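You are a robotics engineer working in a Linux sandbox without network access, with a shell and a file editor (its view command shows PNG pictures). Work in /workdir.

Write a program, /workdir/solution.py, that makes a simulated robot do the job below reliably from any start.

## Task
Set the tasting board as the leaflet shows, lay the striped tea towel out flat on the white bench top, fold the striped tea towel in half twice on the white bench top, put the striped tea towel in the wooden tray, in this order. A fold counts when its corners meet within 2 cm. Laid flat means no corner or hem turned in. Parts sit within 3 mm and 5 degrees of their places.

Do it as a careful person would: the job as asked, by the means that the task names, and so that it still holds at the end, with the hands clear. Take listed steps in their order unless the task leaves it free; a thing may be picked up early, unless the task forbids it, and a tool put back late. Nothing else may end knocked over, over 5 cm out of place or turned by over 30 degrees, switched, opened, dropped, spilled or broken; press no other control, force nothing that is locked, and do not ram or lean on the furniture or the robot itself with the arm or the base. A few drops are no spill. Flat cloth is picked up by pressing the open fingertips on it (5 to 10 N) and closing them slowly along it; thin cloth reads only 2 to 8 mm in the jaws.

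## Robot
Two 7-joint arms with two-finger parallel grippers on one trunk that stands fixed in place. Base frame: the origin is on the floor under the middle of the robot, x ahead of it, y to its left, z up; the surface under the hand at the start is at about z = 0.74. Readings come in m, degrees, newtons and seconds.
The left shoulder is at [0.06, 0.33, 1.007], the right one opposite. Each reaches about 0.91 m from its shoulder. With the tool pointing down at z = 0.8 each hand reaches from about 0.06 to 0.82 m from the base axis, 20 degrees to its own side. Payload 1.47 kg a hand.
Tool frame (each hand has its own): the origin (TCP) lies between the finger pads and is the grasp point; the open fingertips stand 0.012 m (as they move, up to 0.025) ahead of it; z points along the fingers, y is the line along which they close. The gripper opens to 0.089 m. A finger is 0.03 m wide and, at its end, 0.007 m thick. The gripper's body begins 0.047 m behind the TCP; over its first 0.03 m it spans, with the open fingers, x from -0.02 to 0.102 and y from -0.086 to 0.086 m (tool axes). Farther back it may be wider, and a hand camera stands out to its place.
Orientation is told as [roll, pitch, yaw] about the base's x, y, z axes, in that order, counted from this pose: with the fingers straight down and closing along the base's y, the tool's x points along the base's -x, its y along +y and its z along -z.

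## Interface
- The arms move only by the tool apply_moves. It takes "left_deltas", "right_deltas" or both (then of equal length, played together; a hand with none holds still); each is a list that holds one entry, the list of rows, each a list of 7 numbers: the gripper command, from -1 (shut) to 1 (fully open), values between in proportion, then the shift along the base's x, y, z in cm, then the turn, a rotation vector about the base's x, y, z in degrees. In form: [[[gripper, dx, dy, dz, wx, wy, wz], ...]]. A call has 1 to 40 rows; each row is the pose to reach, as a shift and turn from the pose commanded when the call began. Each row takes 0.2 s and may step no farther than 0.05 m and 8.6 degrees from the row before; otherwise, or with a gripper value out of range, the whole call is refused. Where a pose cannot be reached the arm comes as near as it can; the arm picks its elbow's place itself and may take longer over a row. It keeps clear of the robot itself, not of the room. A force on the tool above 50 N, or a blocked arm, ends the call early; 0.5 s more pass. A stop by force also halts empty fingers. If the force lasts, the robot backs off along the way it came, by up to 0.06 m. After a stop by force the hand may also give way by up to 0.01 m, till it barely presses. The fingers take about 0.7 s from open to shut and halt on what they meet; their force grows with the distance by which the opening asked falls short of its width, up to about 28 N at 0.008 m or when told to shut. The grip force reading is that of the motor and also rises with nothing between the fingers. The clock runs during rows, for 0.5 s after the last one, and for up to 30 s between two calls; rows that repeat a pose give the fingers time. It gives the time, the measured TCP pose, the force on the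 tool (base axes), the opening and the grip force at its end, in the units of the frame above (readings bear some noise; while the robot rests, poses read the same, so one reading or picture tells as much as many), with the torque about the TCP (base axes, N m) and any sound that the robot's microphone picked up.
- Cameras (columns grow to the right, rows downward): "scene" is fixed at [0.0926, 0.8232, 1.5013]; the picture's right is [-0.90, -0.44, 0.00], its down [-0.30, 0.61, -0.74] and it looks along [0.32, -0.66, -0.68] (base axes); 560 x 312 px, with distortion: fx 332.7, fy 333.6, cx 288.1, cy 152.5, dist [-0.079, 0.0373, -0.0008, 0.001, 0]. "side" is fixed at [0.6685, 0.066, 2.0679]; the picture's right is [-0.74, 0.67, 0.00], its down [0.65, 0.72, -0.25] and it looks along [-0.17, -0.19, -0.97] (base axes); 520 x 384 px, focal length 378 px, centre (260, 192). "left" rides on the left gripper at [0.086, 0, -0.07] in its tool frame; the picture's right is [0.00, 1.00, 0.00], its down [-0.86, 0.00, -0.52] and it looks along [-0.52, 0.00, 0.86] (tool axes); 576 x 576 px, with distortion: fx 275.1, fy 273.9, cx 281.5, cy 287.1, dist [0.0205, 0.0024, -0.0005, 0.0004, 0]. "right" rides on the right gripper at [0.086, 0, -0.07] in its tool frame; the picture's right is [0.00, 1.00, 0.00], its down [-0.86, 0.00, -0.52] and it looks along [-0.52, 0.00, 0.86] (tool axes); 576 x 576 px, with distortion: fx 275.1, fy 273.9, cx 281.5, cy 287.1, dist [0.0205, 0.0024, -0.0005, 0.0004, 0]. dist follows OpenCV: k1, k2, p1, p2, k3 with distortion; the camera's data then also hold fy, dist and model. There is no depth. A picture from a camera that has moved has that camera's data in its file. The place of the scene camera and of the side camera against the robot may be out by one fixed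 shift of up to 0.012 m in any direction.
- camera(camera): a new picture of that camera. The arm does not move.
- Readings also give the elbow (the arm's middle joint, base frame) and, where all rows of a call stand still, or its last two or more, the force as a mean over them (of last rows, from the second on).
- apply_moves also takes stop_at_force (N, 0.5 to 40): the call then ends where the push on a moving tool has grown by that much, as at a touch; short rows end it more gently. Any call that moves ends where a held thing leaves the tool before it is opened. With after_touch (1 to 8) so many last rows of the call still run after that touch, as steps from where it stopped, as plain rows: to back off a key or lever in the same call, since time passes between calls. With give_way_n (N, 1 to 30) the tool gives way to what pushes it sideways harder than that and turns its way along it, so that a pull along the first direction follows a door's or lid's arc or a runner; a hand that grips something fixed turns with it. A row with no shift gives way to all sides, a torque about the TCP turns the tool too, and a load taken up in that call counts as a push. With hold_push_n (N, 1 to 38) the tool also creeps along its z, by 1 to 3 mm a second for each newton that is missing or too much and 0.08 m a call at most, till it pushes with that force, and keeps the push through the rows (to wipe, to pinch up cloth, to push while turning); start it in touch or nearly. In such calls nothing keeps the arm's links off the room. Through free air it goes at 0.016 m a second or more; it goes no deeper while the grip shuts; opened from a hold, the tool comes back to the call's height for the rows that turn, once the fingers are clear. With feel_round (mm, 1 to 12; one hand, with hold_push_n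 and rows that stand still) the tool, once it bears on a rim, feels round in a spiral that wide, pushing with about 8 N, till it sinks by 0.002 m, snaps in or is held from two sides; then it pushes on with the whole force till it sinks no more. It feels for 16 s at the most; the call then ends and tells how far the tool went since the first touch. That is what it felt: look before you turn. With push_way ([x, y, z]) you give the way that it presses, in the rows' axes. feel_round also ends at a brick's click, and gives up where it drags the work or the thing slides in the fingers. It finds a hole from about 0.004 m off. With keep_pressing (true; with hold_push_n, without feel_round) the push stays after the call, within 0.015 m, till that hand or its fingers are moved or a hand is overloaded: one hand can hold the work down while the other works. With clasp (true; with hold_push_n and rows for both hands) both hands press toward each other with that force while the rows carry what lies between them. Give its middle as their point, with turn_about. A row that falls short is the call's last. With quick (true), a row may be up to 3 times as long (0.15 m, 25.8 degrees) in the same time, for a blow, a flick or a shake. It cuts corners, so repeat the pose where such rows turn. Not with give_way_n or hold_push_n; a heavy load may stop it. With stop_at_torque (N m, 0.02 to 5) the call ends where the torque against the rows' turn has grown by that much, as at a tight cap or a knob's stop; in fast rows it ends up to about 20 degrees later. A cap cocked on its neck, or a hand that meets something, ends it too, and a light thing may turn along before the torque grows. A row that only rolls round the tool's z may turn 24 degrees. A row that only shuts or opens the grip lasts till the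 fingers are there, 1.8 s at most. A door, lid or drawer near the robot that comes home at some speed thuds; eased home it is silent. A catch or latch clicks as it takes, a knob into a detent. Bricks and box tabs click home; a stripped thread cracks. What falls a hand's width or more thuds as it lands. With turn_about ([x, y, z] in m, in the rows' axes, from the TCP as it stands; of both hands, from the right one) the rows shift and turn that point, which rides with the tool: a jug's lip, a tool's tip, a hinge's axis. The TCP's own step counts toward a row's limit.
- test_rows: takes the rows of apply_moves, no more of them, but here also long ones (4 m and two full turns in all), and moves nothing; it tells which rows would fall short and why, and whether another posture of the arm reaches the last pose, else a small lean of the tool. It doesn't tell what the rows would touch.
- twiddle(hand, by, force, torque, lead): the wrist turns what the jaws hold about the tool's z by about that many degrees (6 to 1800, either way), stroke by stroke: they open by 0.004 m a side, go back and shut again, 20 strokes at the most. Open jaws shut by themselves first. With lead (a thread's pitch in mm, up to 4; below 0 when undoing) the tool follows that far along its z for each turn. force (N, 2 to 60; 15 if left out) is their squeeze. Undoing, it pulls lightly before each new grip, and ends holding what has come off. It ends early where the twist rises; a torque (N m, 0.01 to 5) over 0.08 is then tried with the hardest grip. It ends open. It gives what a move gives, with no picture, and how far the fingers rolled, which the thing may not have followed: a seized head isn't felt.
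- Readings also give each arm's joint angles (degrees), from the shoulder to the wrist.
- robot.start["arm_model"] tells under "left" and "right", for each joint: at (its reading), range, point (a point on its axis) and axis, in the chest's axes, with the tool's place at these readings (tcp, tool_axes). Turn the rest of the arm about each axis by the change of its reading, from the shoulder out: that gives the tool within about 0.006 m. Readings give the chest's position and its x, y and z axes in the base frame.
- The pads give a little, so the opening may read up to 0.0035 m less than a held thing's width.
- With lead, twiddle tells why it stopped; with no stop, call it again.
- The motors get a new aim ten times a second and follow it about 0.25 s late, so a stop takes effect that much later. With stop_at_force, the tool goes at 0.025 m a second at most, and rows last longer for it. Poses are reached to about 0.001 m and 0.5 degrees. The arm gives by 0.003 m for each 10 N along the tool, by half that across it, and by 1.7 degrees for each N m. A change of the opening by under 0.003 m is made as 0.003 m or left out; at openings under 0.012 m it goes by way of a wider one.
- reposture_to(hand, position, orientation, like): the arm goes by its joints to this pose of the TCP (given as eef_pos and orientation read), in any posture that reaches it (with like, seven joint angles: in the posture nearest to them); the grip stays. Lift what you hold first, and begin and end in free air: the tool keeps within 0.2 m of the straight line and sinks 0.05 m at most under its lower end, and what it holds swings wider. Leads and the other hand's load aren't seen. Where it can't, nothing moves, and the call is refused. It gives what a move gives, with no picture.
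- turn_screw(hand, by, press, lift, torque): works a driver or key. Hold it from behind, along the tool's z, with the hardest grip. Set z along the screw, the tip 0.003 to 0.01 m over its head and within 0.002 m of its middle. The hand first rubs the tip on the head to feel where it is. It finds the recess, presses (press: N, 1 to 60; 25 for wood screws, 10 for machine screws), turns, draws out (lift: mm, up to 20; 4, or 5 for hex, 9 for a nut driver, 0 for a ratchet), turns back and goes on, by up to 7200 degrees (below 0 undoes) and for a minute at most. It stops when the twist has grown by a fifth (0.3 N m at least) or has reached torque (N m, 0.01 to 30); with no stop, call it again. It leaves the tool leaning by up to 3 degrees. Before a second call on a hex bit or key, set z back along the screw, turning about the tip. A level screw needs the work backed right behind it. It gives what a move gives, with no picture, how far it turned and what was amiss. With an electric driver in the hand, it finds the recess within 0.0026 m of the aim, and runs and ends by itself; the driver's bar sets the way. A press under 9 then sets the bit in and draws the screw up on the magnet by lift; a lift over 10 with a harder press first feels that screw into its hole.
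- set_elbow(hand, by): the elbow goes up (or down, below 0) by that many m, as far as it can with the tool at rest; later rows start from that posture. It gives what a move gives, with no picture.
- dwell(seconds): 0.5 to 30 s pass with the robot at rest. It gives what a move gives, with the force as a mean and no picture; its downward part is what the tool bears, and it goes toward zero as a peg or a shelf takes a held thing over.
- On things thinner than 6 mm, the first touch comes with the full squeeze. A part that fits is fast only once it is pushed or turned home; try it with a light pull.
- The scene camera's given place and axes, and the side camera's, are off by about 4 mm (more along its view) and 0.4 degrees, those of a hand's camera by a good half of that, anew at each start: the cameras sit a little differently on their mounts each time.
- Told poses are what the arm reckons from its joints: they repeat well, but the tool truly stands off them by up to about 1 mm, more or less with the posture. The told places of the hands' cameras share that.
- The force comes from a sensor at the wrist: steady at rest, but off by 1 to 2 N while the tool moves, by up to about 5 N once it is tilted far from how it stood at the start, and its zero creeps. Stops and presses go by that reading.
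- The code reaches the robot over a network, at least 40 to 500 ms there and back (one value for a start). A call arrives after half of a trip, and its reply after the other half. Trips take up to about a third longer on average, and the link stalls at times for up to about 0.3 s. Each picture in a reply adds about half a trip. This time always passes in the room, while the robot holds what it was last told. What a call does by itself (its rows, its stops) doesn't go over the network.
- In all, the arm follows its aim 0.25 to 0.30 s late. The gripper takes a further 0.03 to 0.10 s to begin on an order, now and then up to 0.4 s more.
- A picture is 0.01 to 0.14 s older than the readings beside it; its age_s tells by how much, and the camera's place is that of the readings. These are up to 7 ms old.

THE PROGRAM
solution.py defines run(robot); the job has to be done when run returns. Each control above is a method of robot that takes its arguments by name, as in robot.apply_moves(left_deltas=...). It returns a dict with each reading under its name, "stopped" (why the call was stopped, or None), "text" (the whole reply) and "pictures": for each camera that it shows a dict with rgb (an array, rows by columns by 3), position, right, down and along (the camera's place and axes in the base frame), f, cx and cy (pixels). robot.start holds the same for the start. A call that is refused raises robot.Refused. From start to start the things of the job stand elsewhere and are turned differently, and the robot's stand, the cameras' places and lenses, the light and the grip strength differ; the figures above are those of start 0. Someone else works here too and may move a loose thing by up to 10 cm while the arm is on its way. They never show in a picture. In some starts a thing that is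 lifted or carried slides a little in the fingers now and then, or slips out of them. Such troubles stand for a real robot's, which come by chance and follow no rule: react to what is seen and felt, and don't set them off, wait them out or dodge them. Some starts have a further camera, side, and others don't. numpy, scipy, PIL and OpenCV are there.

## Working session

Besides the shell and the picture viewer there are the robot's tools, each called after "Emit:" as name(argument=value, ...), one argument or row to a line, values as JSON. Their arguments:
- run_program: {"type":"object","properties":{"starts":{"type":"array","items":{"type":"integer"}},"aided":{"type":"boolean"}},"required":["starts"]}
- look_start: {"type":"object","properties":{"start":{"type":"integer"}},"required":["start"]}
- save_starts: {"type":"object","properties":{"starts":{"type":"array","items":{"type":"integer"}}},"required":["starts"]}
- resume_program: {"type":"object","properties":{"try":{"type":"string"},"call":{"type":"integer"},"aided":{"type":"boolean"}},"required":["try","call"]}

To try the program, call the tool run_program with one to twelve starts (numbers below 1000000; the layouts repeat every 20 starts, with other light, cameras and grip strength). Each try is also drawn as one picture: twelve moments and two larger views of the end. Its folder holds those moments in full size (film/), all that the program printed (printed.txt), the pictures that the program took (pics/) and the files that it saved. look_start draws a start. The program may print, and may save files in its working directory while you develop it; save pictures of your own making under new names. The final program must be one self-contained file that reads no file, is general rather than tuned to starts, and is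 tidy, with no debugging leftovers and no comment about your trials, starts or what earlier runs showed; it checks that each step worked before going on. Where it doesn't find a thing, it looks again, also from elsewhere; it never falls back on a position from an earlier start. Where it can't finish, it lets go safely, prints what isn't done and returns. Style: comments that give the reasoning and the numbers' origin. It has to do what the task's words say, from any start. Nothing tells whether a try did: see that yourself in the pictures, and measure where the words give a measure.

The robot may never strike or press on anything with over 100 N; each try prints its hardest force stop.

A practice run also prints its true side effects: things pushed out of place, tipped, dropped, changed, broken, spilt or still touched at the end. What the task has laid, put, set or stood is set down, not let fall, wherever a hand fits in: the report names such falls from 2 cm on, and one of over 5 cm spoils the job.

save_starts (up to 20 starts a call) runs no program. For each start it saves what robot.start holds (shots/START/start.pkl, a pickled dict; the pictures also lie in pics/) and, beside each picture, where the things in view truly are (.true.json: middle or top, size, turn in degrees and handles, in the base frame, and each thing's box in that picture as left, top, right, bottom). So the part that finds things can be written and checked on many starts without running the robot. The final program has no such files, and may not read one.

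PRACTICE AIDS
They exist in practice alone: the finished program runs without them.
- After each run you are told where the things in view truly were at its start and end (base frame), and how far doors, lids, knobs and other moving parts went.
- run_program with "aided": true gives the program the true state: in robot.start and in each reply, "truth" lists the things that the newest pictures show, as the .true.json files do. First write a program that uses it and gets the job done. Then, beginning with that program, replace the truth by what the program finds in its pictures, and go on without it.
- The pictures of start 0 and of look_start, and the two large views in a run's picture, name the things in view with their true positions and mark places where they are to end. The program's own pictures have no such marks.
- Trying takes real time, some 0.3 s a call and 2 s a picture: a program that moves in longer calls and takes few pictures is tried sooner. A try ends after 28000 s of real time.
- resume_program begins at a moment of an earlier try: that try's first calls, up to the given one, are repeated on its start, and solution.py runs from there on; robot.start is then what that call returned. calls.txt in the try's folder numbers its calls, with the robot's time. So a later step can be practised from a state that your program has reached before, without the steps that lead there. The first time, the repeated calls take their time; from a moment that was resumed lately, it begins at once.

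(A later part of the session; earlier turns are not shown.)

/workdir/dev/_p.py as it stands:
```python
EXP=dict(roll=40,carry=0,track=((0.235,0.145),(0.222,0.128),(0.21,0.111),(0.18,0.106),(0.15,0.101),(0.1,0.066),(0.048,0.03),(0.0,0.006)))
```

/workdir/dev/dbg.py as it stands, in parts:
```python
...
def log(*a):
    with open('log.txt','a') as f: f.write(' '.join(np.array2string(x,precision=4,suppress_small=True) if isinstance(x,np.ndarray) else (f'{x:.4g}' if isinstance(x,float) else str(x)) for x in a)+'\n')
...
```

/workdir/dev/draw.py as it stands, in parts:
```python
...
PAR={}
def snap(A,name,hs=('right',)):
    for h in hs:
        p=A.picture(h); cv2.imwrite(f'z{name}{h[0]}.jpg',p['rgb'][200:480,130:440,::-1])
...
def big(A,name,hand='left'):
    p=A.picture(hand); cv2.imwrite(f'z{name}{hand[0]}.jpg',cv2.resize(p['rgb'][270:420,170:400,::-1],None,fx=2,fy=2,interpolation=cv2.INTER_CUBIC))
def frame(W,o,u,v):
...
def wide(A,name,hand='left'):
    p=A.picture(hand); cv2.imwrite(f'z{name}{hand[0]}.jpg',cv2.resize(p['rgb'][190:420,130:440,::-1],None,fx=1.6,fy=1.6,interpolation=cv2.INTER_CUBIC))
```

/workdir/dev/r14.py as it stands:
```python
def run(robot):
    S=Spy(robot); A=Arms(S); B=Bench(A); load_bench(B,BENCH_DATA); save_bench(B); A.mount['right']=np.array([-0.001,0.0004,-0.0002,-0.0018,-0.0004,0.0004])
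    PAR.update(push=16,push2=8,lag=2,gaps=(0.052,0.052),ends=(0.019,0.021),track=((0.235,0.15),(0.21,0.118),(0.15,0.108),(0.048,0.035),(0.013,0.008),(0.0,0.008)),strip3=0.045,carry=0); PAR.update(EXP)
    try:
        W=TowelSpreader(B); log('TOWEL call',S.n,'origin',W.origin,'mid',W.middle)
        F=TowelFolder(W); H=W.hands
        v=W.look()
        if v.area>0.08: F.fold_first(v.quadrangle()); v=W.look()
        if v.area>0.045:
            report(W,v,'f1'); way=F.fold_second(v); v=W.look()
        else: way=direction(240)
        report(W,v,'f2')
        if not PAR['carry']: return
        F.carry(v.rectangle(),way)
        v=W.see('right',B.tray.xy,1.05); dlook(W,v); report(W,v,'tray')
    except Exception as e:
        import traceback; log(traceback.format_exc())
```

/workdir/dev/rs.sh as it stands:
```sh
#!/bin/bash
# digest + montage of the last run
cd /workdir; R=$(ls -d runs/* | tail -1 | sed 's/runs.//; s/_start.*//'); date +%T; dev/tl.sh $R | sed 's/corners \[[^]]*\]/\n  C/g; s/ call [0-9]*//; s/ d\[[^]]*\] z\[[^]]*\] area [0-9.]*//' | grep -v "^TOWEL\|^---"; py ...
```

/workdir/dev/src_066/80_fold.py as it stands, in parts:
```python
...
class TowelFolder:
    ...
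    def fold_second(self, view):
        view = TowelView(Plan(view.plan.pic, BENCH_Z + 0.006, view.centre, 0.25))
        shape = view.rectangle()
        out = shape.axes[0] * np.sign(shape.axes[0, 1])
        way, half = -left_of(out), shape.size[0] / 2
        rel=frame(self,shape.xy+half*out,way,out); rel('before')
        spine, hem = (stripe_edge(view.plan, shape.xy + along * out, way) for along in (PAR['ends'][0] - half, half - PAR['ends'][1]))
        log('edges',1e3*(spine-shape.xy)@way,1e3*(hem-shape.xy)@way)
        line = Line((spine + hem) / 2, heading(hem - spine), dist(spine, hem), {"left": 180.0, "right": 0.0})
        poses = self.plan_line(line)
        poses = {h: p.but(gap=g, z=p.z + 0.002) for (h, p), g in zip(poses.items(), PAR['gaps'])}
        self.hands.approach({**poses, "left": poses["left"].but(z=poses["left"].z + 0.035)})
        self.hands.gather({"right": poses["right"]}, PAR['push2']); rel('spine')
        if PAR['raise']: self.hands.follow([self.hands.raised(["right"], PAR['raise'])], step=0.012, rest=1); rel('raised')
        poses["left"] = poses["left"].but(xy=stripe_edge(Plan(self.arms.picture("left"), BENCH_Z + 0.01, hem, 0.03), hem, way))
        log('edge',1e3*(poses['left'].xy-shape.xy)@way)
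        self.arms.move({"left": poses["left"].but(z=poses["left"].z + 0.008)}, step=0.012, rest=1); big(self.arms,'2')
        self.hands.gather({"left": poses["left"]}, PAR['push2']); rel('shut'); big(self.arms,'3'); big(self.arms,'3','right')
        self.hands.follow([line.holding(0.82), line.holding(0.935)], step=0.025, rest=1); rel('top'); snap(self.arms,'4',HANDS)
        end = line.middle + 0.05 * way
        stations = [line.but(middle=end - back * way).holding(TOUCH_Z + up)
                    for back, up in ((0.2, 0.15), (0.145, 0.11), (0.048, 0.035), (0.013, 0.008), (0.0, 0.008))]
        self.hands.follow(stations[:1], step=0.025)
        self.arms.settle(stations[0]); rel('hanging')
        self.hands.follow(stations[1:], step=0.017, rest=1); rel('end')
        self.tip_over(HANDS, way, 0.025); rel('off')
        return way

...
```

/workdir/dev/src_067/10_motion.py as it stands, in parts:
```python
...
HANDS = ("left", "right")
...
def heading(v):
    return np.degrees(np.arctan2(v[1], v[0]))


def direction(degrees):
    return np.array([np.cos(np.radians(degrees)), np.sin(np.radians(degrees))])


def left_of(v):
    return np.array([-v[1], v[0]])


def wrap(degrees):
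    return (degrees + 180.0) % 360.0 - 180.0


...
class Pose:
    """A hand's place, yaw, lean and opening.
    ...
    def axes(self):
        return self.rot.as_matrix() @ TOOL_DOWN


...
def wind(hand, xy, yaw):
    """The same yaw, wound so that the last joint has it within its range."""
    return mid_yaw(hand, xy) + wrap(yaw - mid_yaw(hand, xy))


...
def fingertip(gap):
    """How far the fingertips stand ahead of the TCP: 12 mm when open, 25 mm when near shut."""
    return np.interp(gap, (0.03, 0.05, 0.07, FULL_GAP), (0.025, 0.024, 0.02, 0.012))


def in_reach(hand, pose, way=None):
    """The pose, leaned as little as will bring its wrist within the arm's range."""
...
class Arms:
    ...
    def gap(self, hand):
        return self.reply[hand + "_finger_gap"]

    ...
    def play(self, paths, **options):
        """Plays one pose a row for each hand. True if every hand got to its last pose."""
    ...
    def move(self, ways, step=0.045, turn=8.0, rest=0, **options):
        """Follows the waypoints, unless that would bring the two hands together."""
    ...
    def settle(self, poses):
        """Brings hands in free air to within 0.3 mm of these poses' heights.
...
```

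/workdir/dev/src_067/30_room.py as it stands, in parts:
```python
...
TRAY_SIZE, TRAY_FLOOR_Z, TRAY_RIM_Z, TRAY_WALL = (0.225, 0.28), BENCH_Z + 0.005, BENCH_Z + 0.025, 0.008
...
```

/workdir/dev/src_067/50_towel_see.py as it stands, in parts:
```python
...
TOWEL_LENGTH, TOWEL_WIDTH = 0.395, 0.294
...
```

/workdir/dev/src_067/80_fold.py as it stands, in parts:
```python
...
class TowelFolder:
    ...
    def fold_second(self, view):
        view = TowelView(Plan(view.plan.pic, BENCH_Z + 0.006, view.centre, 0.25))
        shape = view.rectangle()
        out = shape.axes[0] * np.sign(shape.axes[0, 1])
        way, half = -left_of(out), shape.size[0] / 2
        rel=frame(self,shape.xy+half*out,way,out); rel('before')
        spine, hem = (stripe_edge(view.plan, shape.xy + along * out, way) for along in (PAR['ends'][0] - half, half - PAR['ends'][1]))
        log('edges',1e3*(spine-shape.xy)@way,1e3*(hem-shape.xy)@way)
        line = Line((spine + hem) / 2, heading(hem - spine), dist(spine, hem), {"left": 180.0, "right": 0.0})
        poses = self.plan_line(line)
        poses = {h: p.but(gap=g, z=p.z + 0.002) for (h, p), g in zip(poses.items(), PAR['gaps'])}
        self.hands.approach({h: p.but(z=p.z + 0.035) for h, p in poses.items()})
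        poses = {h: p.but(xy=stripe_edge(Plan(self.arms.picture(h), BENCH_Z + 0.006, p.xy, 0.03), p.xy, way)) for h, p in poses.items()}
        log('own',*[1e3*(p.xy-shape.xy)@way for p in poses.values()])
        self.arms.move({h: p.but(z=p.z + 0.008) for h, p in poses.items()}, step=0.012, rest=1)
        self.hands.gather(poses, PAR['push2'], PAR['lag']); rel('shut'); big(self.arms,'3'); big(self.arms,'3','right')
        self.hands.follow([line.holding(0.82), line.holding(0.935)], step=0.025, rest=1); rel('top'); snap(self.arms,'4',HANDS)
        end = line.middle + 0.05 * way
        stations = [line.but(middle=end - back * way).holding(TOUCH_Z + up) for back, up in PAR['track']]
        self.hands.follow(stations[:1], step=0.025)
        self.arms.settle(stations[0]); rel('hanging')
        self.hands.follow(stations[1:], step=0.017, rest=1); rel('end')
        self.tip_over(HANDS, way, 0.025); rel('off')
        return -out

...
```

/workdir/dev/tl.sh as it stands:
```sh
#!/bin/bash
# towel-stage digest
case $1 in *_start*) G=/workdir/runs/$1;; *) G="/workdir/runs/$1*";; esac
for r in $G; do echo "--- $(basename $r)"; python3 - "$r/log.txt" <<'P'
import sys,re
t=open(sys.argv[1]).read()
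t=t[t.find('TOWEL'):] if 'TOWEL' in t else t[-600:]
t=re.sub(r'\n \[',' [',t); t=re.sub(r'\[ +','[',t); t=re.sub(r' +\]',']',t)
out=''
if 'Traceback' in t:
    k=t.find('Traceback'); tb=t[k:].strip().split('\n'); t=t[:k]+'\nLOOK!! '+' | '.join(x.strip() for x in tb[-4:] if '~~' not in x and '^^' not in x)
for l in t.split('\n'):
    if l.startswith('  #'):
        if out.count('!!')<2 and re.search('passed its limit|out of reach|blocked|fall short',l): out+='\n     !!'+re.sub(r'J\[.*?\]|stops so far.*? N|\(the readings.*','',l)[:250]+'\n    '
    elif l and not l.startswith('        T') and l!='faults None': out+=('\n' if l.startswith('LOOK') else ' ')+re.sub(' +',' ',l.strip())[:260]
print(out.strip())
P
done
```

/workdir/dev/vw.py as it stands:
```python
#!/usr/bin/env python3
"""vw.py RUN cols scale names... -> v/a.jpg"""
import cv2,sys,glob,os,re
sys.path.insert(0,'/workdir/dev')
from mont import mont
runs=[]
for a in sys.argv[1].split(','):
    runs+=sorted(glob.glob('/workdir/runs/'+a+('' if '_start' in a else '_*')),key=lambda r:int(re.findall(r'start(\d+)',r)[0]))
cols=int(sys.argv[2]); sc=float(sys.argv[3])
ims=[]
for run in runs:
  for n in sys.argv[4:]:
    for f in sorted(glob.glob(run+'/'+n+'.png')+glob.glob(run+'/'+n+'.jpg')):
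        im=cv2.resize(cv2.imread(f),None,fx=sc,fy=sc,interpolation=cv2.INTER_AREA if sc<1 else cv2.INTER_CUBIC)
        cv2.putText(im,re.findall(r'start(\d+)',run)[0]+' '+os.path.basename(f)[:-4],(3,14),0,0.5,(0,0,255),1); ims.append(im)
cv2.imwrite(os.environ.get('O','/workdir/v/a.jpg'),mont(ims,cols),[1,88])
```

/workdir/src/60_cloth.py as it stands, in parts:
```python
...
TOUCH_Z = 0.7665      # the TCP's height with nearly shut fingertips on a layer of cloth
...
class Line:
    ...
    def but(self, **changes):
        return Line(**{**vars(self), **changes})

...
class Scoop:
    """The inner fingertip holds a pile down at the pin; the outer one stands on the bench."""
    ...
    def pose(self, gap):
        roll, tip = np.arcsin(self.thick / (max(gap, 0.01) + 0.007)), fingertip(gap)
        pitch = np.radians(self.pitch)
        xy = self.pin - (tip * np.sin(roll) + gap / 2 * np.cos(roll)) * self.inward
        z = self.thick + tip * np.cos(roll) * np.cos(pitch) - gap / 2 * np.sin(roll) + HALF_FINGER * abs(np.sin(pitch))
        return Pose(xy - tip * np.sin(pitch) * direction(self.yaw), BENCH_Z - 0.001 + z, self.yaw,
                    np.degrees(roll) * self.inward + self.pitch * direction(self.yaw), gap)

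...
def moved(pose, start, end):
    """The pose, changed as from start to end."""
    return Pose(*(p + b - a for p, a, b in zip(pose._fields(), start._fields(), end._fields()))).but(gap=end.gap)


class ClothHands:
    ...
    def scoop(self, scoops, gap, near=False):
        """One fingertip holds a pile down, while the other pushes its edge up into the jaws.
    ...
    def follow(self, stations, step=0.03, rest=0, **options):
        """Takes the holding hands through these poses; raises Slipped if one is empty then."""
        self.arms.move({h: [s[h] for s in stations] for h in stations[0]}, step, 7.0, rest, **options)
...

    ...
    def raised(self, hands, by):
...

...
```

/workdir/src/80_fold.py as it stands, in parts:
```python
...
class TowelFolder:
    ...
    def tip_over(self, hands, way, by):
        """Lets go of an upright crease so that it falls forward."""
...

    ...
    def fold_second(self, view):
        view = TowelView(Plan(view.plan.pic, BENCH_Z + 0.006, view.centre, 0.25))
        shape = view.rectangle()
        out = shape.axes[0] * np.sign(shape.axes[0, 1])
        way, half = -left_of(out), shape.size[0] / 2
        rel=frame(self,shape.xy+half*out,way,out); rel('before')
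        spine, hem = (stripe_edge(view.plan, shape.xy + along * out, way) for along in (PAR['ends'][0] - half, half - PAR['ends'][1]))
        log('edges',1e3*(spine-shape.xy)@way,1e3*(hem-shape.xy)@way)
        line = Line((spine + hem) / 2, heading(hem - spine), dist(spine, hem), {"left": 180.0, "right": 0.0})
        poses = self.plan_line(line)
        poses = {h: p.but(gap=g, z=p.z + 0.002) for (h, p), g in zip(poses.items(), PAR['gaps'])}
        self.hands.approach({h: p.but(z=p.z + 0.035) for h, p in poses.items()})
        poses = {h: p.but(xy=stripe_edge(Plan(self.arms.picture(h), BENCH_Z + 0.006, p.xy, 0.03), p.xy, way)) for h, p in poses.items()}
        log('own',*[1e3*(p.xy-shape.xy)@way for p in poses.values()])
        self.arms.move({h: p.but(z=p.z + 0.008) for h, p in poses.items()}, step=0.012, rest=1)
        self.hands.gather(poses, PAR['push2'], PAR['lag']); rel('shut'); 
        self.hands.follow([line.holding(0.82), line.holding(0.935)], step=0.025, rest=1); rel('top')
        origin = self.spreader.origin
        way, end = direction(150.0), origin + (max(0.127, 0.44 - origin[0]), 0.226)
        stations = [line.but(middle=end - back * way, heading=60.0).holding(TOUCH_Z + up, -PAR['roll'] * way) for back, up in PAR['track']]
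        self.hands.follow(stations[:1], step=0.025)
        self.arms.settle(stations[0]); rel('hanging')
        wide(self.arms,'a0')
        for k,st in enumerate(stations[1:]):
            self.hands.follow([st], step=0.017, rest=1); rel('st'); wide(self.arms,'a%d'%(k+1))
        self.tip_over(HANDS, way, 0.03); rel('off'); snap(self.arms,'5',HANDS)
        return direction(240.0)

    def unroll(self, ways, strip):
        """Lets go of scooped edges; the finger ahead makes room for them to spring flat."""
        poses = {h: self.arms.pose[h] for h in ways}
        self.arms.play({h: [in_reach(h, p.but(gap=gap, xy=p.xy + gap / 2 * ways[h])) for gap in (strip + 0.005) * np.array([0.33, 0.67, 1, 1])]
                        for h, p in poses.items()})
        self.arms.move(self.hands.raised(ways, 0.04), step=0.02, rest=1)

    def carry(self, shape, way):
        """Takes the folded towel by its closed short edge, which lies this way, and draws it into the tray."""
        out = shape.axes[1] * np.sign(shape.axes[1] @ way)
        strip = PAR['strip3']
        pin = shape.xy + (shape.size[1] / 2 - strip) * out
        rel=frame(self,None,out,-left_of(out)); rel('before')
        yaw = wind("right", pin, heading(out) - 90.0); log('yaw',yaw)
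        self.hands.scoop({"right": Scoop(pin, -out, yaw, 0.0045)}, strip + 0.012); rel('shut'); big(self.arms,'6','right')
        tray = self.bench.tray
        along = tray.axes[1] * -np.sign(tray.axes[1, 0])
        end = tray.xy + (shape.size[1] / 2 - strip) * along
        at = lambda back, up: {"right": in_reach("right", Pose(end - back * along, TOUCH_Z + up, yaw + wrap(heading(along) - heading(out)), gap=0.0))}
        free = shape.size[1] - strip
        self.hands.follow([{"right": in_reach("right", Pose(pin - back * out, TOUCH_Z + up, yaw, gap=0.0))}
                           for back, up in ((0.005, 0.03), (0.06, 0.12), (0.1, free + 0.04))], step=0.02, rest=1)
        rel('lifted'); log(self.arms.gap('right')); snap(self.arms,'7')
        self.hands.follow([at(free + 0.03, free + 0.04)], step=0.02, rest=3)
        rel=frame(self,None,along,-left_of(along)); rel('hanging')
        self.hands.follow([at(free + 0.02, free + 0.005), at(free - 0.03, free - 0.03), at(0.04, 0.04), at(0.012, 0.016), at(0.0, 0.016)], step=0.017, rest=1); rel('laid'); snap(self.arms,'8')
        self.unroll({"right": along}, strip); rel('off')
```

View /workdir/v/a.jpg

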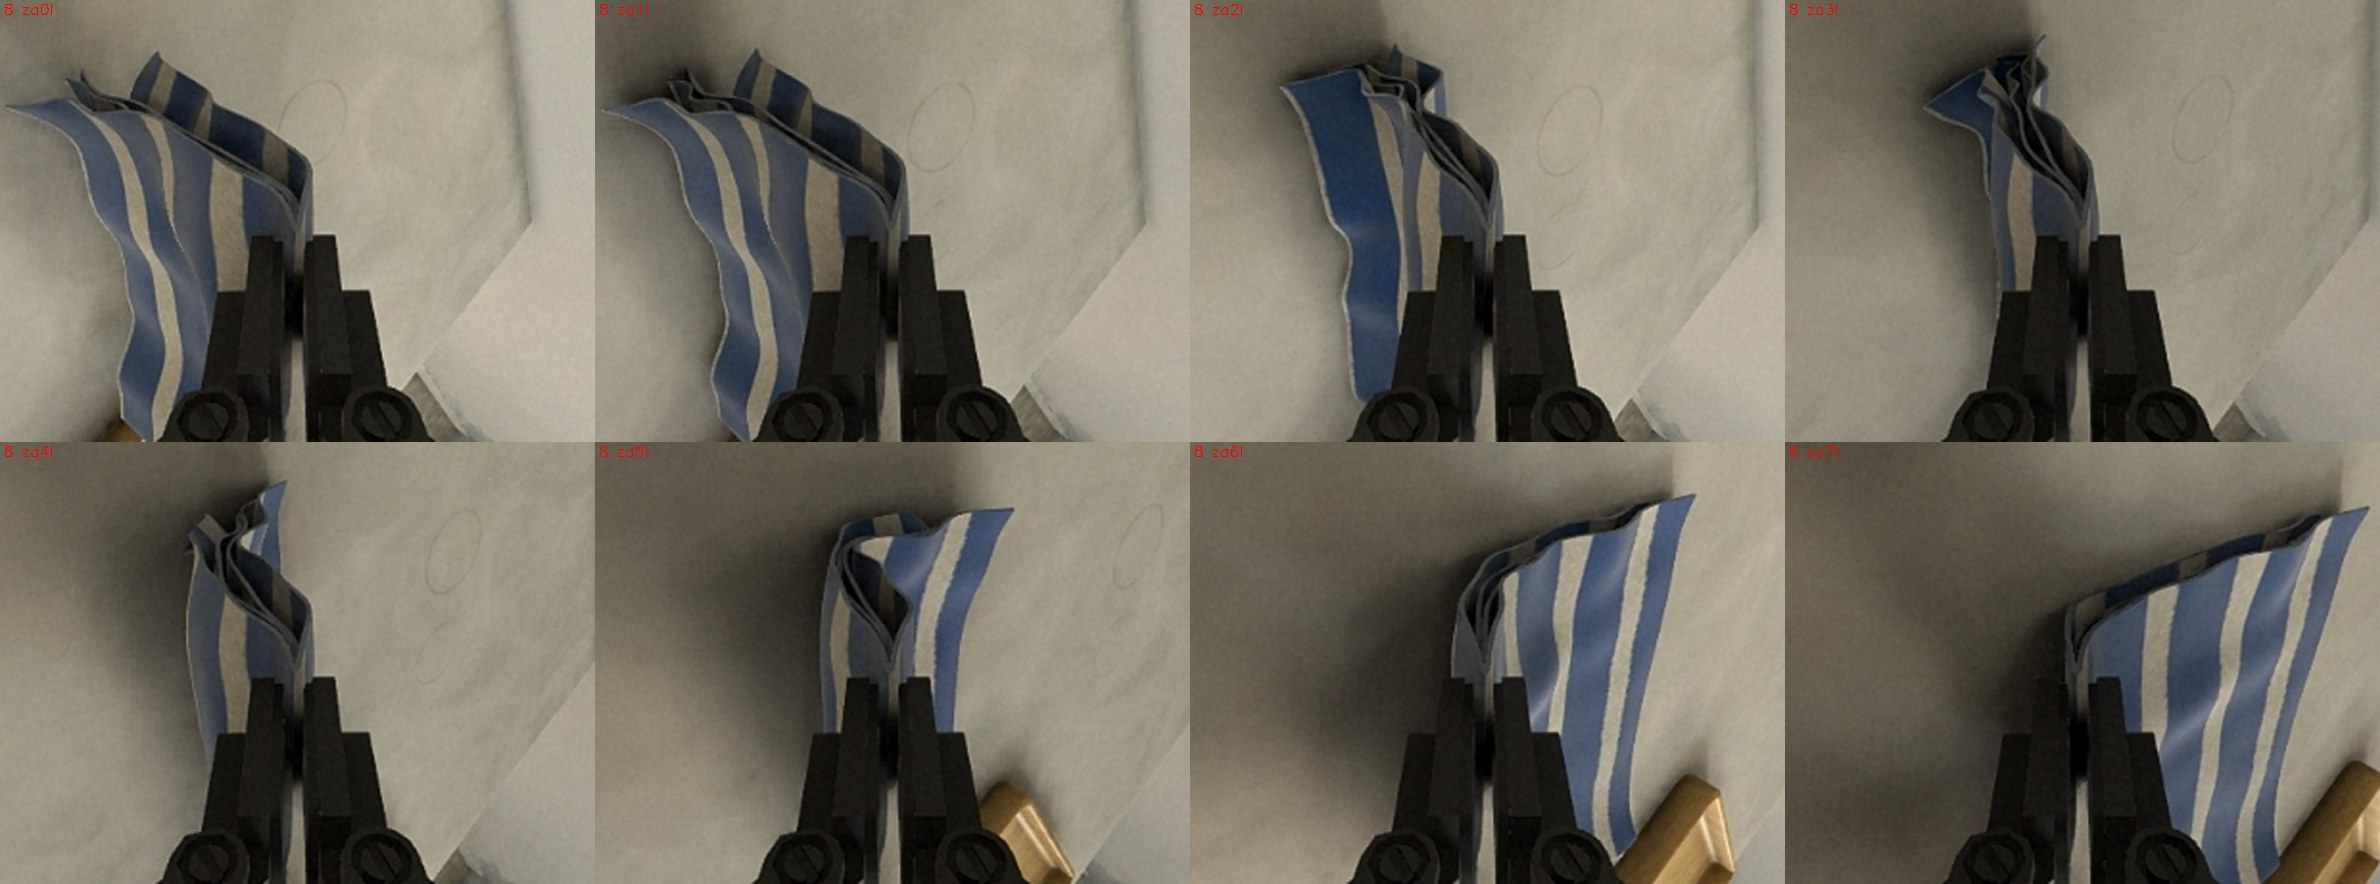

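```bash
cd /workdir && python3 - <<'P'
s=open('src/80_fold.py').read()
s=s.replace("""        wide(self.arms,'a0')
        for k,st in enumerate(stations[1:]):
            self.hands.follow([st], step=0.017, rest=1); rel('st'); wide(self.arms,'a%d'%(k+1))
""","""        self.hands.follow(stations[1:], step=0.017, rest=1); rel('end')
""").replace("; snap(self.arms,'5',HANDS)","").replace("return direction(240.0)","return way")
k=s.index("    def unroll(")
s=s[:k]+'''    def carry(self, shape, way):
        """Takes the folded towel by its crease, which lies this way, and draws it into the tray."""
        out = shape.axes[0] * np.sign(shape.axes[0] @ way)
        strip = PAR['strip3']
        free = TOWEL_WIDTH / 2 + 0.002 - strip
        pin = shape.xy + (free - shape.size[0] / 2) * out
        rel=frame(self,None,-out,left_of(out)); rel('before')
        yaw = wind("right", pin, heading(out) + 90.0); log('yaw',yaw)
        self.hands.scoop({"right": Scoop(pin, -out, yaw, PAR['thick'])}, strip + 0.012); rel('shut'); big(self.arms,'6','right')
        tray = self.bench.tray
        along = tray.axes[0] * np.sign(tray.axes[0, 1])
        end = tray.xy + PAR['endc'] * along
        self.hands.follow([{"right": in_reach("right", Pose(pin - back * out, TOUCH_Z + up, yaw, gap=0.0))}
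                           for back, up in ((0.005, 0.03), (0.04, 0.09), (0.06, free + 0.05))], step=0.02, rest=1)
        rel('lifted'); log(self.arms.gap('right')); wide(self.arms,'7','right')
        yaw += wrap(heading(along) - heading(out))
        stations = [{"right": in_reach("right", Pose(end - back * along, TOUCH_Z + 0.005 + up, yaw, -PAR['rollc'] * along, 0.0))} for back, up in PAR['trackc']]
        self.hands.follow(stations[:1], step=0.025)
        self.arms.settle(stations[0])
        rel=frame(self,None,-along,left_of(along)); rel('hanging'); wide(self.arms,'8','right')
        self.hands.follow(stations[1:], step=0.017, rest=1); rel('laid'); wide(self.arms,'9','right')
        self.tip_over(["right"], along, 0.04); rel('off')
'''
open('src/80_fold.py','w').write(s)
P
echo "EXP=dict(roll=40,carry=1,track=((0.26,0.14),(0.245,0.124),(0.17,0.114),(0.14,0.098),(0.048,0.03),(0.013,0.006),(0.0,0.006)),strip3=0.04,thick=0.0045,endc=0.055,rollc=40,trackc=((0.21,0.15),(0.19,0.115),(0.11,0.105),(0.095,0.08),(0.04,0.03),(0.012,0.008),(0,0.008)))" > dev/_p.py; ./mk.sh dev/draw.py dev/_bench.py dev/_p.py dev/r14.py
```

```text
(no output)
```

Emit:
resume_program(
  try="032_start8",
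  call=175,
  aided=true,
)

```text
start 8: the program ran to its end; ended at 603 s after 58 calls; force stops 0; side effects: none; picture: runs/070_start8/film.png
truly, at the start (base frame, m): tasting board middle [0.524, 0.118, 0.749], turned 106.0 degrees; brewing cup middle [0.497, 0.322, 0.768], turned -82.0 degrees; china lid middle [0.433, 0.419, 0.754], turned 178.0 degrees; tasting bowl middle [0.361, 0.05, 0.759], turned -70.0 degrees; tasting bowl middle [0.383, 0.283, 0.759], turned 55.0 degrees; tasting bowl middle [0.608, 0.324, 0.759], turned -44.0 degrees; striped tea towel middle [0.513, -0.127, 0.759], its own corners [[0.415, -0.148, 0.741], [0.499, -0.173, 0.741], [0.575, -0.02, 0.742], [0.468, -0.05, 0.741]], 21% lying open; white bench top top [0.646, -0.11, 0.74], turned -90.0 degrees; towel tray top [0.486, -0.47, 0.745], turned -90.0 degrees; leaflet middle [0.84, 0.258, 0.873], turned -93.0 degrees
truly, at the end (base frame, m): tasting board middle [0.523, 0.118, 0.749], turned 106.0 degrees; brewing cup middle [0.499, 0.073, 0.779], turned -79.0 degrees; china lid middle [0.499, 0.073, 0.814], turned -180.0 degrees; tasting bowl middle [0.546, 0.162, 0.771], turned -46.0 degrees; tasting bowl middle [0.567, 0.093, 0.771], turned -178.0 degrees; tasting bowl middle [0.479, 0.142, 0.771], turned 45.0 degrees; striped tea towel middle [0.488, -0.485, 0.749], its own corners [[0.586, -0.553, 0.746], [0.571, -0.561, 0.758], [0.576, -0.561, 0.752], [0.576, -0.561, 0.746]], 26% lying open; white bench top top [0.646, -0.11, 0.74], turned -90.0 degrees; towel tray top [0.486, -0.47, 0.745], turned -90.0 degrees; wooden tray middle [0.486, -0.47, 0.752], turned -90.0 degrees
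```

```bash
cd /workdir && dev/rs.sh 3 0.8 'z[6789]r' 'o0[3-6]'
```

```text
19:00:53
LOOK 1 open 1.0 top 0.747 pinched 0.0029 0.0029 
  C (-95,82,12) (124,-59,-4) (114,-79,-5) (-144,57,-4) 
  C (-126,76,2) (129,-72,3) (126,-77,-2) (-128,74,-5)
LOOK 2 open 0.51 top 0.754 RES f1 pairs 8 8 all 296 fit [196. 291.] box [201. 296.] 
  C (-126,76,2) (129,-72,3) (126,-77,-2) (-128,74,-5)
LOOK before (-150,1,9) (144,1,10) (144,-5,5) (-152,-3,2) edges -3.227 -3.5 own -3.364 -1.818 pinched 0.0052 0.0041
LOOK shut (-132,-5,8) (131,-2,10) (132,-7,5) (-132,-8,3)
LOOK top (-36,-16,40) (18,-3,34) (3,-4,28) (-7,-9,27)
LOOK hanging (173,-12,22) (233,0,24) (205,-2,12) (197,-6,11)
LOOK end (64,-4,1) (71,4,12) (76,-3,7) (76,-6,1)
LOOK off (65,-4,1) (72,4,13) (76,-4,7) (76,-6,1)
LOOK 3 open 0.27 top 0.755 RES f2 pairs 11 11 all 16 fit [140. 197.] box [143. 201.] 
  C (-7,3,-5) (2,6,7) (2,-4,1) (1,-5,-5)
LOOK before (-7,1,1) (-1,-6,13) (4,2,7) (4,3,1) yaw 239.6 down r t4.5 z-1.2 F13 s0.10 scooped 0.0081
LOOK shut (-7,1,1) (-1,-6,12) (5,1,7) (3,3,1)
LOOK lifted (-23,-14,16) (19,9,10) (6,4,8) (-2,1,6) 0.0049
LOOK hanging (-26,-6,18) (20,8,19) (7,0,17) (0,-1,14)
LOOK laid (-6,-9,6) (3,6,18) (2,1,12) (2,0,6)
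LOOK off (-6,-9,6) (2,6,18) (2,1,12) (2,1,6)
LOOK 4 open 0.26 top 0.765 RES tray pairs 13 8 all 21 fit [140. 198.] box [143. 206.] 
  C (9,6,-5) (-6,-2,7) (-1,-2,1) (-1,-2,-5)
```

View /workdir/v/a.jpg

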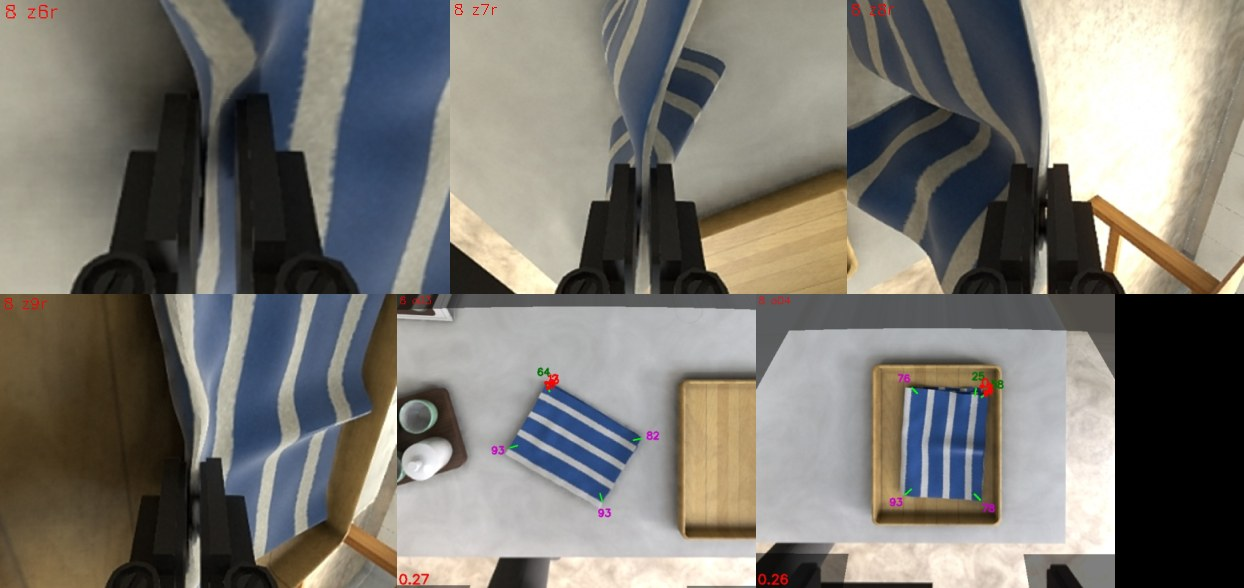

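```bash
cd /workdir && python3 - <<'P'
s=open('src/80_fold.py').read()
s=s.replace("""        self.tip_over(["right"], along, 0.04); rel('off')
""","""        self.tip_over(["right"], along, 0.04); rel('off')
        middle = end - 0.066 * along
        for at, way, push in PAR['smooth']:
            self.smooth(middle + at[0] * along + at[1] * left_of(along), direction(heading(along) + way), TRAY_FLOOR_Z, push); rel('smooth'); wide(self.arms,'s%d'%self.arms.robot.n,'right')

    def smooth(self, xy, way, ground_z, push):
        \"\"\"Presses the fingertips on the folded towel and parts them, which draws its layers taut.\"\"\"
        at = lambda gap: Pose(xy, ground_z + 0.006 + fingertip(gap), wind("right", xy, heading(way) + 90.0 * np.sign(way[0] + way[1])), gap=gap)
        self.arms.move({"right": [at(0.035).but(z=0.83), at(0.035).but(z=at(0.035).z + 0.004)]}, step=0.025, rest=1)
        self.arms.play({"right": [self.arms.pose["right"]] * 6}, hold_push_n=push)
        start = self.arms.pose["right"]
        self.arms.play({"right": [moved(start, at(0.035), at(gap)).but(xy=start.xy + (0.0002 * (k % 2), 0)) for k, gap in enumerate(np.linspace(0.035, 0.08, 9))]}, hold_push_n=push)
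        self.arms.move(self.hands.raised(["right"], 0.05), step=0.02, rest=1)
""")
open('src/80_fold.py','w').write(s)
P
echo "EXP=dict(roll=40,carry=1,track=((0.26,0.14),(0.245,0.124),(0.17,0.114),(0.14,0.098),(0.048,0.03),(0.013,0.006),(0.0,0.006)),strip3=0.04,thick=0.0045,endc=0.062,rollc=40,trackc=((0.21,0.15),(0.19,0.115),(0.11,0.105),(0.095,0.08),(0.04,0.03),(0.012,0.008),(0,0.008)),smooth=[((-0.045,0),90,3),((-0.045,-0.045),90,3),((0.02,-0.07),0,3),((-0.025,-0.07),0,3)])" > dev/_p.py; ./mk.sh dev/draw.py dev/_bench.py dev/_p.py dev/r14.py
```

```text
(no output)
```

Emit:
resume_program(
  try="032_start8",
  call=175,
  aided=true,
)

```text
start 8: the program ran to its end; ended at 649 s after 79 calls; force stops 0; side effects: none; picture: runs/071_start8/film.png
truly, at the start (base frame, m): tasting board middle [0.524, 0.118, 0.749], turned 106.0 degrees; brewing cup middle [0.497, 0.322, 0.768], turned -82.0 degrees; china lid middle [0.433, 0.419, 0.754], turned 178.0 degrees; tasting bowl middle [0.361, 0.05, 0.759], turned -70.0 degrees; tasting bowl middle [0.383, 0.283, 0.759], turned 55.0 degrees; tasting bowl middle [0.608, 0.324, 0.759], turned -44.0 degrees; striped tea towel middle [0.513, -0.127, 0.759], its own corners [[0.415, -0.148, 0.741], [0.499, -0.173, 0.741], [0.575, -0.02, 0.742], [0.468, -0.05, 0.741]], 21% lying open; white bench top top [0.646, -0.11, 0.74], turned -90.0 degrees; towel tray top [0.486, -0.47, 0.745], turned -90.0 degrees; leaflet middle [0.84, 0.258, 0.873], turned -93.0 degrees
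truly, at the end (base frame, m): tasting board middle [0.523, 0.118, 0.749], turned 106.0 degrees; brewing cup middle [0.499, 0.073, 0.779], turned -79.0 degrees; china lid middle [0.499, 0.073, 0.814], turned -180.0 degrees; tasting bowl middle [0.546, 0.162, 0.771], turned -46.0 degrees; tasting bowl middle [0.567, 0.093, 0.771], turned -178.0 degrees; tasting bowl middle [0.479, 0.142, 0.771], turned 45.0 degrees; striped tea towel middle [0.509, -0.487, 0.749], its own corners [[0.605, -0.558, 0.746], [0.593, -0.564, 0.755], [0.594, -0.567, 0.752], [0.594, -0.567, 0.746]], 27% lying open; white bench top top [0.646, -0.11, 0.74], turned -90.0 degrees; towel tray top [0.486, -0.47, 0.745], turned -90.0 degrees; wooden tray middle [0.486, -0.47, 0.752], turned -90.0 degrees
```

```bash
cd /workdir && dev/rs.sh 3 0.7 'z9r' 'zs*' 'o0[4-6]' | tail -22
```

```text
LOOK 2 open 0.51 top 0.754 RES f1 pairs 6 7 all 295 fit [196. 291.] box [201. 296.] 
  C (-126,76,2) (129,-73,3) (126,-77,-2) (-128,74,-4)
LOOK before (-151,0,8) (145,1,9) (144,-4,4) (-151,-2,2) edges -3.227 -3.5 own -3.818 -1.273 pinched 0.0087 0.0049
LOOK shut (-128,-1,8) (131,-4,9) (132,-8,5) (-131,-6,3)
LOOK top (-33,6,46) (23,-3,36) (6,-2,29) (-1,-3,28)
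LOOK hanging (189,12,26) (236,6,26) (229,4,16) (222,5,14)
LOOK end (60,14,1) (71,8,11) (76,3,6) (74,3,1)
LOOK off (61,15,1) (72,7,12) (76,3,6) (75,2,1)
LOOK 3 open 0.27 top 0.765 RES f2 pairs 19 9 all 20 fit [140. 199.] box [143. 207.] 
  C (-5,12,-4) (1,0,7) (2,-6,1) (1,-6,-4)
LOOK before (-10,-8,1) (1,-1,12) (5,4,6) (4,5,1) yaw 239.8 down r t4.5 z-1.1 F14 s0.11 scooped 0.0055
LOOK shut (-9,-8,1) (1,-1,12) (5,5,6) (4,4,1)
LOOK lifted (-19,-17,19) (18,10,12) (5,3,9) (-4,4,8) 0.0049
LOOK hanging (-29,-4,22) (25,6,17) (6,-3,17) (-4,0,13)
LOOK laid (-8,-9,6) (3,4,14) (2,1,12) (1,2,6)
LOOK off (-8,-9,6) (3,4,14) (2,1,12) (1,2,6)
LOOK smooth (-7,-9,6) (3,4,14) (3,1,12) (2,2,6)
LOOK smooth (-7,-9,6) (2,6,14) (3,2,12) (3,2,6)
LOOK smooth (-7,-8,6) (0,4,16) (3,2,12) (3,2,6)
LOOK smooth (-6,-9,6) (0,3,15) (3,2,12) (3,2,6)
LOOK 4 open 0.27 top 0.778 RES tray pairs 14 4 all 16 fit [143. 202.] box [145. 211.] 
  C (9,6,-4) (-3,0,5) (-2,-3,2) (-2,-3,-4)
```

View /workdir/v/a.jpg

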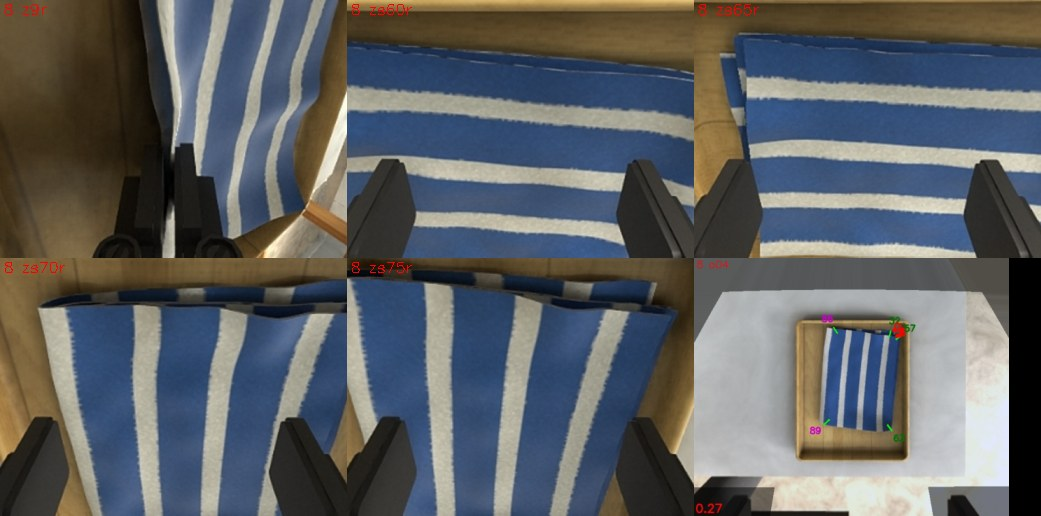

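```bash
cd /workdir && python3 - <<'P'
s=open('src/80_fold.py').read()
k=s.index("        middle = end - 0.066 * along")
open('src/80_fold.py','w').write(s[:k])
P
cp -r src dev/src_071; dev/ts.sh 049 110 1500 | sed 's/corner errors.*//; s/FLAT.*//'
```

```text
#0||1 0.22 l 40 c0@46 p84 tr l|2 0.27 r 42 c2@7 p38 S3863 l0u r0u tr r|3 0.34 l 61 c0@9 p32 S4525 r0u l0u|4 0.52 r 62 c1@3 p28 S2433 l0u r0c|5 0.7 l 83 c2@5|     !!  #146 327.4s/611 apply  l n27 [0.2534, -0.2396, 0.9051] [0.1, 0.3, 6.4] F[-0.1, 0.2, 0.0] g0.0479/0.0 |     p32 tr l|6 0.36 NW r 88 c0@54 p38 S343 l180c r0c|7 0.44 by place r 48 c3@11 p32 S229 l90c r0u|8 0.97 F [0.0019 0.016 0.0129 0.0063 0.0063] HEM c1@5 c0@2 p32 0.0032|9 0.9 slide 0.09678 2|10 1.0 F [0.0034 0.0032 0.0039 0.0041 0.0037] 
#1||1 0.24 l 87 c2@46 p 0.0112 tr l|2 0.32 r 59 c0@31 p36 S4017 l0u r0u|3 0.54|4 0.56 l 92 c1@6 p28 tr l|5 0.41 NW r 91 c3@59 p28 S3499 l180c r0c|6 0.45|7 0.47 l 87 c1@31 p 0.0112 tr l|8 0.42 NW r 90 c3@5 p28 S4016 l180u r0c|9 0.42 r 90 c0@3 p31 S1899 l90u r0c|10 0.91 F [0.0086 0.03 0.0246 0.0138 0.0217] HEM c2@6 c3@9 p31 0.0025|11 0.85 slide 0.09846 2|12 1.0 F [0.0016 0.003 0.0026 0.006 0.0044] 
#2||1 0.24 l 86 c3@15 p6 tr l|2 0.3 r 33 c0@49 p69 S3544 l180u r0u tr r|3 0.33 l 89 c3@7 p36 S371 r0u l0c tr l|4 0.28 r 81 c1@42 p39 S3287 l0c r0c tr r|5 0.36 l 77 c3@4 p36 S3474 r0c l0c|6 0.41 by place r 56 c2@8 p 0 p51 S2124 l90c r0u|7 0.48 l 82 c1@3 p33 tr l|8 0.49 NW r 95 c3@15 p45 S3895 l0c r0u|9 0.5 r 96 c0@3 p36 S2242 l90c r0c|10 0.4 slide 0.1631 1|11 0.55 l 95 c0@3 p39 tr l|12 0.44 NW r 85 c2@4 p27 S4212 l180c r0c|13 0.5 r 90 c1@3 p33 S2277 l90c r0c|14 0.85 slide 0.09685 2|15 0.99 F [0.0055 0.0057 0.0028 0.0068 0.0056] 
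#3||1 0.23 l 72 c3@31 p72 tr l|2 0.28 r 79 c1@6 p75 S3263 l0u r0u tr r|3 0.36 l 85 c3@0 p41 S3746 r0u l180c tr l|4 0.35 r 46 c1@38 p49 S3895 l180c r0u|5 0.42 r 92 c2@2 p35 S201 l90c r0c|6 0.76 slide 0.09565 2|7 0.96 F [0.0015 0.0188 0.0253 0.011 0.0064] HEM c3@4 c2@9 p29 0.0032|8 0.85 slide 0.08848 2|9 1.0 F [0.0015 0.0044 0.0024 0.006 0.0059] 
#4||1 0.24 l 93 c3@2 p29 tr l|2 0.48 r 91 c1@1 p2 SLIPPED 0.0029 0 EXC the cloth slipped from the fingers|3 0.35 l 88 c1@3 p29 tr l|4 0.41 r 67 c3@17 p32 S4325 l180c r0u|5 0.51 r 94 c0@6 p29 S2367 l90c r0c|6 0.8 slide 0.111 2|7 1.0 F [0.0028 0.0021 0.0034 0.0083 0.0055] 
#5||1 0.2 l 83 c2@26 p33 tr l|2 0.34 NW r 42 c0@27 p41 S4131 l0c r0u|3 0.42 by place r 38 c3@16 p33 EXC the hands would meet|4 0.39 l 92 c1@28 p41 tr l|5 0.27 NW r 43 c2@61 p7 S357 l180c r0u tr l|6 0.4 NW r 24 c3@20 p92 S4194 l180c r0u|7 0.49|8 0.5 l 90 c2@1 p22 tr l|9 0.31 NW r 53 c0@64 p41 S3909 l180c r0u|10 0.52 by place r 43 c3@20 p92 S221 l90c r0u|11 0.93 F [0.029 0.0143 0.0192 0.012 0.0107] HEM c1@1 c0@26 p37 0.0037|12 0.8 slide 0.1109 2|13 0.95 F [0.0302 0.0144 0.0166 0.0057 0.0054] HEM c1@4 c0@26 p37 0.007|14 0.81 slide 0.1068 2|15 0.96 F [0.0314 0.0142 0.0182 0.0076 0.005] HEM c1@5 c0@29 p3 0.0048|16 0.81 slide 0.1094 2|17 0.97 F [0.0332 0.0143 0.0183 0.0051 0.0051]|LOOK!! v=W.spread_out(); log('
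#6||1 0.25 l 63 c2@28 p4 tr l|2 0.37 NW r 89 c0@48 p35 S4098 l0u r0c|3 0.44|4 0.5 l 91 c1@3 p44 tr l|5 0.4 r 30 c3@21 p2 SLIPPED 0.0029 0.0011 EXC the cloth slipped from the fingers|6 0.31 l 55 c3@37 p 0 p 0 p 0 EXC the cloth could not be p|7 0.31 l 69 c3@39 p 0 p15 SLIPPED 0 EXC the cloth slipped from the fingers|8 0.31 l 69 c3@39 p33 tr l|9 0.31 NW r 61 c1@34 p44 S4589 l0u r0u|10 0.49|11 0.5 r 93 c0@8 p24 tr r|12 0.26 l 35 c3@60 p44 S3067 r0c l0u tr r|13 0.3 l 36 c2@10 p35 S416 r0c l0u|14 0.4|15 0.47 l 86 c1@27 p35 tr l|16 0.3 NW r 39 c2@14 p35 S3578 l180c r0u tr l|17 0.37 NW r 33 c3@9 p33 S4315 l180c r0u|18 0.55 by place r 41 c0@65 p24 S249 l90c r0u|19 0.71|LOOK!! v=W.spread_out(); log('
#7||1 0.25 l 76 c3@3 p27 tr l|2 0.37 r 58 c1@15 p27 S4154 l180c r0u|3 0.53 r 92 c2@4 p27 S2376 l90c r0c|4 0.82 slide 0.1144 2|5 1.0 F [0.0015 0.0053 0.0029 0.008 0.0072] 
#8||1 0.21 l 50 c0@36 p 0.0107 tr l|2 0.29 NW r 86 c2@27 p 0.0107 S3227 l0u r0u tr r|3 0.29 l 87 c0@16 p49 S3602 r0u l0u tr l|4 0.44 r 91 c2@84 p29 S3181 l0u r0c tr r|5 0.33 l 78 c1@3 p75 S3369 r0c l0u|6 0.16 l 61 c3@35 p43 tr l|7 0.32 r 34 c1@8 p 0.0107 S3631 l0u r0u tr r|8 0.36 l 73 c3@20 p41 S3373 r0u l0u tr l|9 0.43 r 53 c1@45 p 0.0107 S4336 l0u r0u|10 0.46|11 0.5 l 90 c2@1 p23 tr l|12 0.28 r 35 c0@6 p35 S3795 l0c r0u tr l|13 0.31 r 38 c0@4 p52 S3729 l0c r0u tr r|14 0.23 l 43 c2@23 p41 S3483 r0u l0u tr l|15 0.31 r 46 c0@4 p 0.0113 S4169 l0u r0u|16 0.46|17 0.48|LOOK!! v=W.spread_out(); log('
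#9||1 0.22 l 74 c2@16 p32 tr l|2 0.37 NW r 77 c0@10 p2 S4098 l0u r0c|3 0.49|4 0.54 l 90 c1@2 p24 tr l|5 0.45 NW r 69 c3@7 p16 S3914 l180c r0u|6 0.49 r 87 c0@2 p32 S2368 l90c r0c|7 0.8 slide 0.1194 2|8 1.0 F [0.0038 0.0022 0.0096 0.0082 0.009] 
#10||1 0.21 l 63 c0@23 p19 tr l|2 0.3 NW r 78 c2@52 p48 S3068 l0u r0u tr r|3 0.26 NW l 91 c0@2 p29 S3336 r0u l0c tr l|4 0.33 r 63 c2@18 p29 S4343 l0c r0u|5 0.55 r 73 c1@2 p36 S2214 l90c r0c|6 0.72 slide 0.1459 2|7 0.92 F [0.0311 0.0399 0.0156 0.0157 0.0044] HEM c0@16 c1@2 p29 0.0024|8 0.87 slide 0.09686 2|9 0.99 F [0.0045 0.0131 0.004 0.0052 0.0018] HEM c0@1 c1@3 p31 0.0029|10 0.85 slide 0.09709 2|11 1.0 F [0.0052 0.0135 0.0044 0.003 0.0008] HEM c0@1 c1@5 p29 0.0029|12 0.85 slide 0.09784 2|13 1.0 F [0.0045 0.0131 0.0032 0.0022 0.0012] HEM c0@0 c1@4 p36 0.0029|14 0.85 slide 0.09724 2|15 1.0 F [0.0036 0.0144 0.004 0.002 0.0009]|LOOK!! v=W.spread_out(); log('
#11||1 0.24 l 73 c3@6 p32 tr l|2 0.49 r 92 c1@11 p29 S4503 l0u r0c|3 0.5 r 83 c2@20 p92 S2245 l0u r0u|4 0.96 F [0.0006 0.0062 0.0095 0.0133 0.0142] HEM c0@7 c1@17 p29 0.0023|5 0.84 slide 0.09463 2|6 1.0 F [0.0028 0.0009 0.003 0.0062 0.0064] 
```

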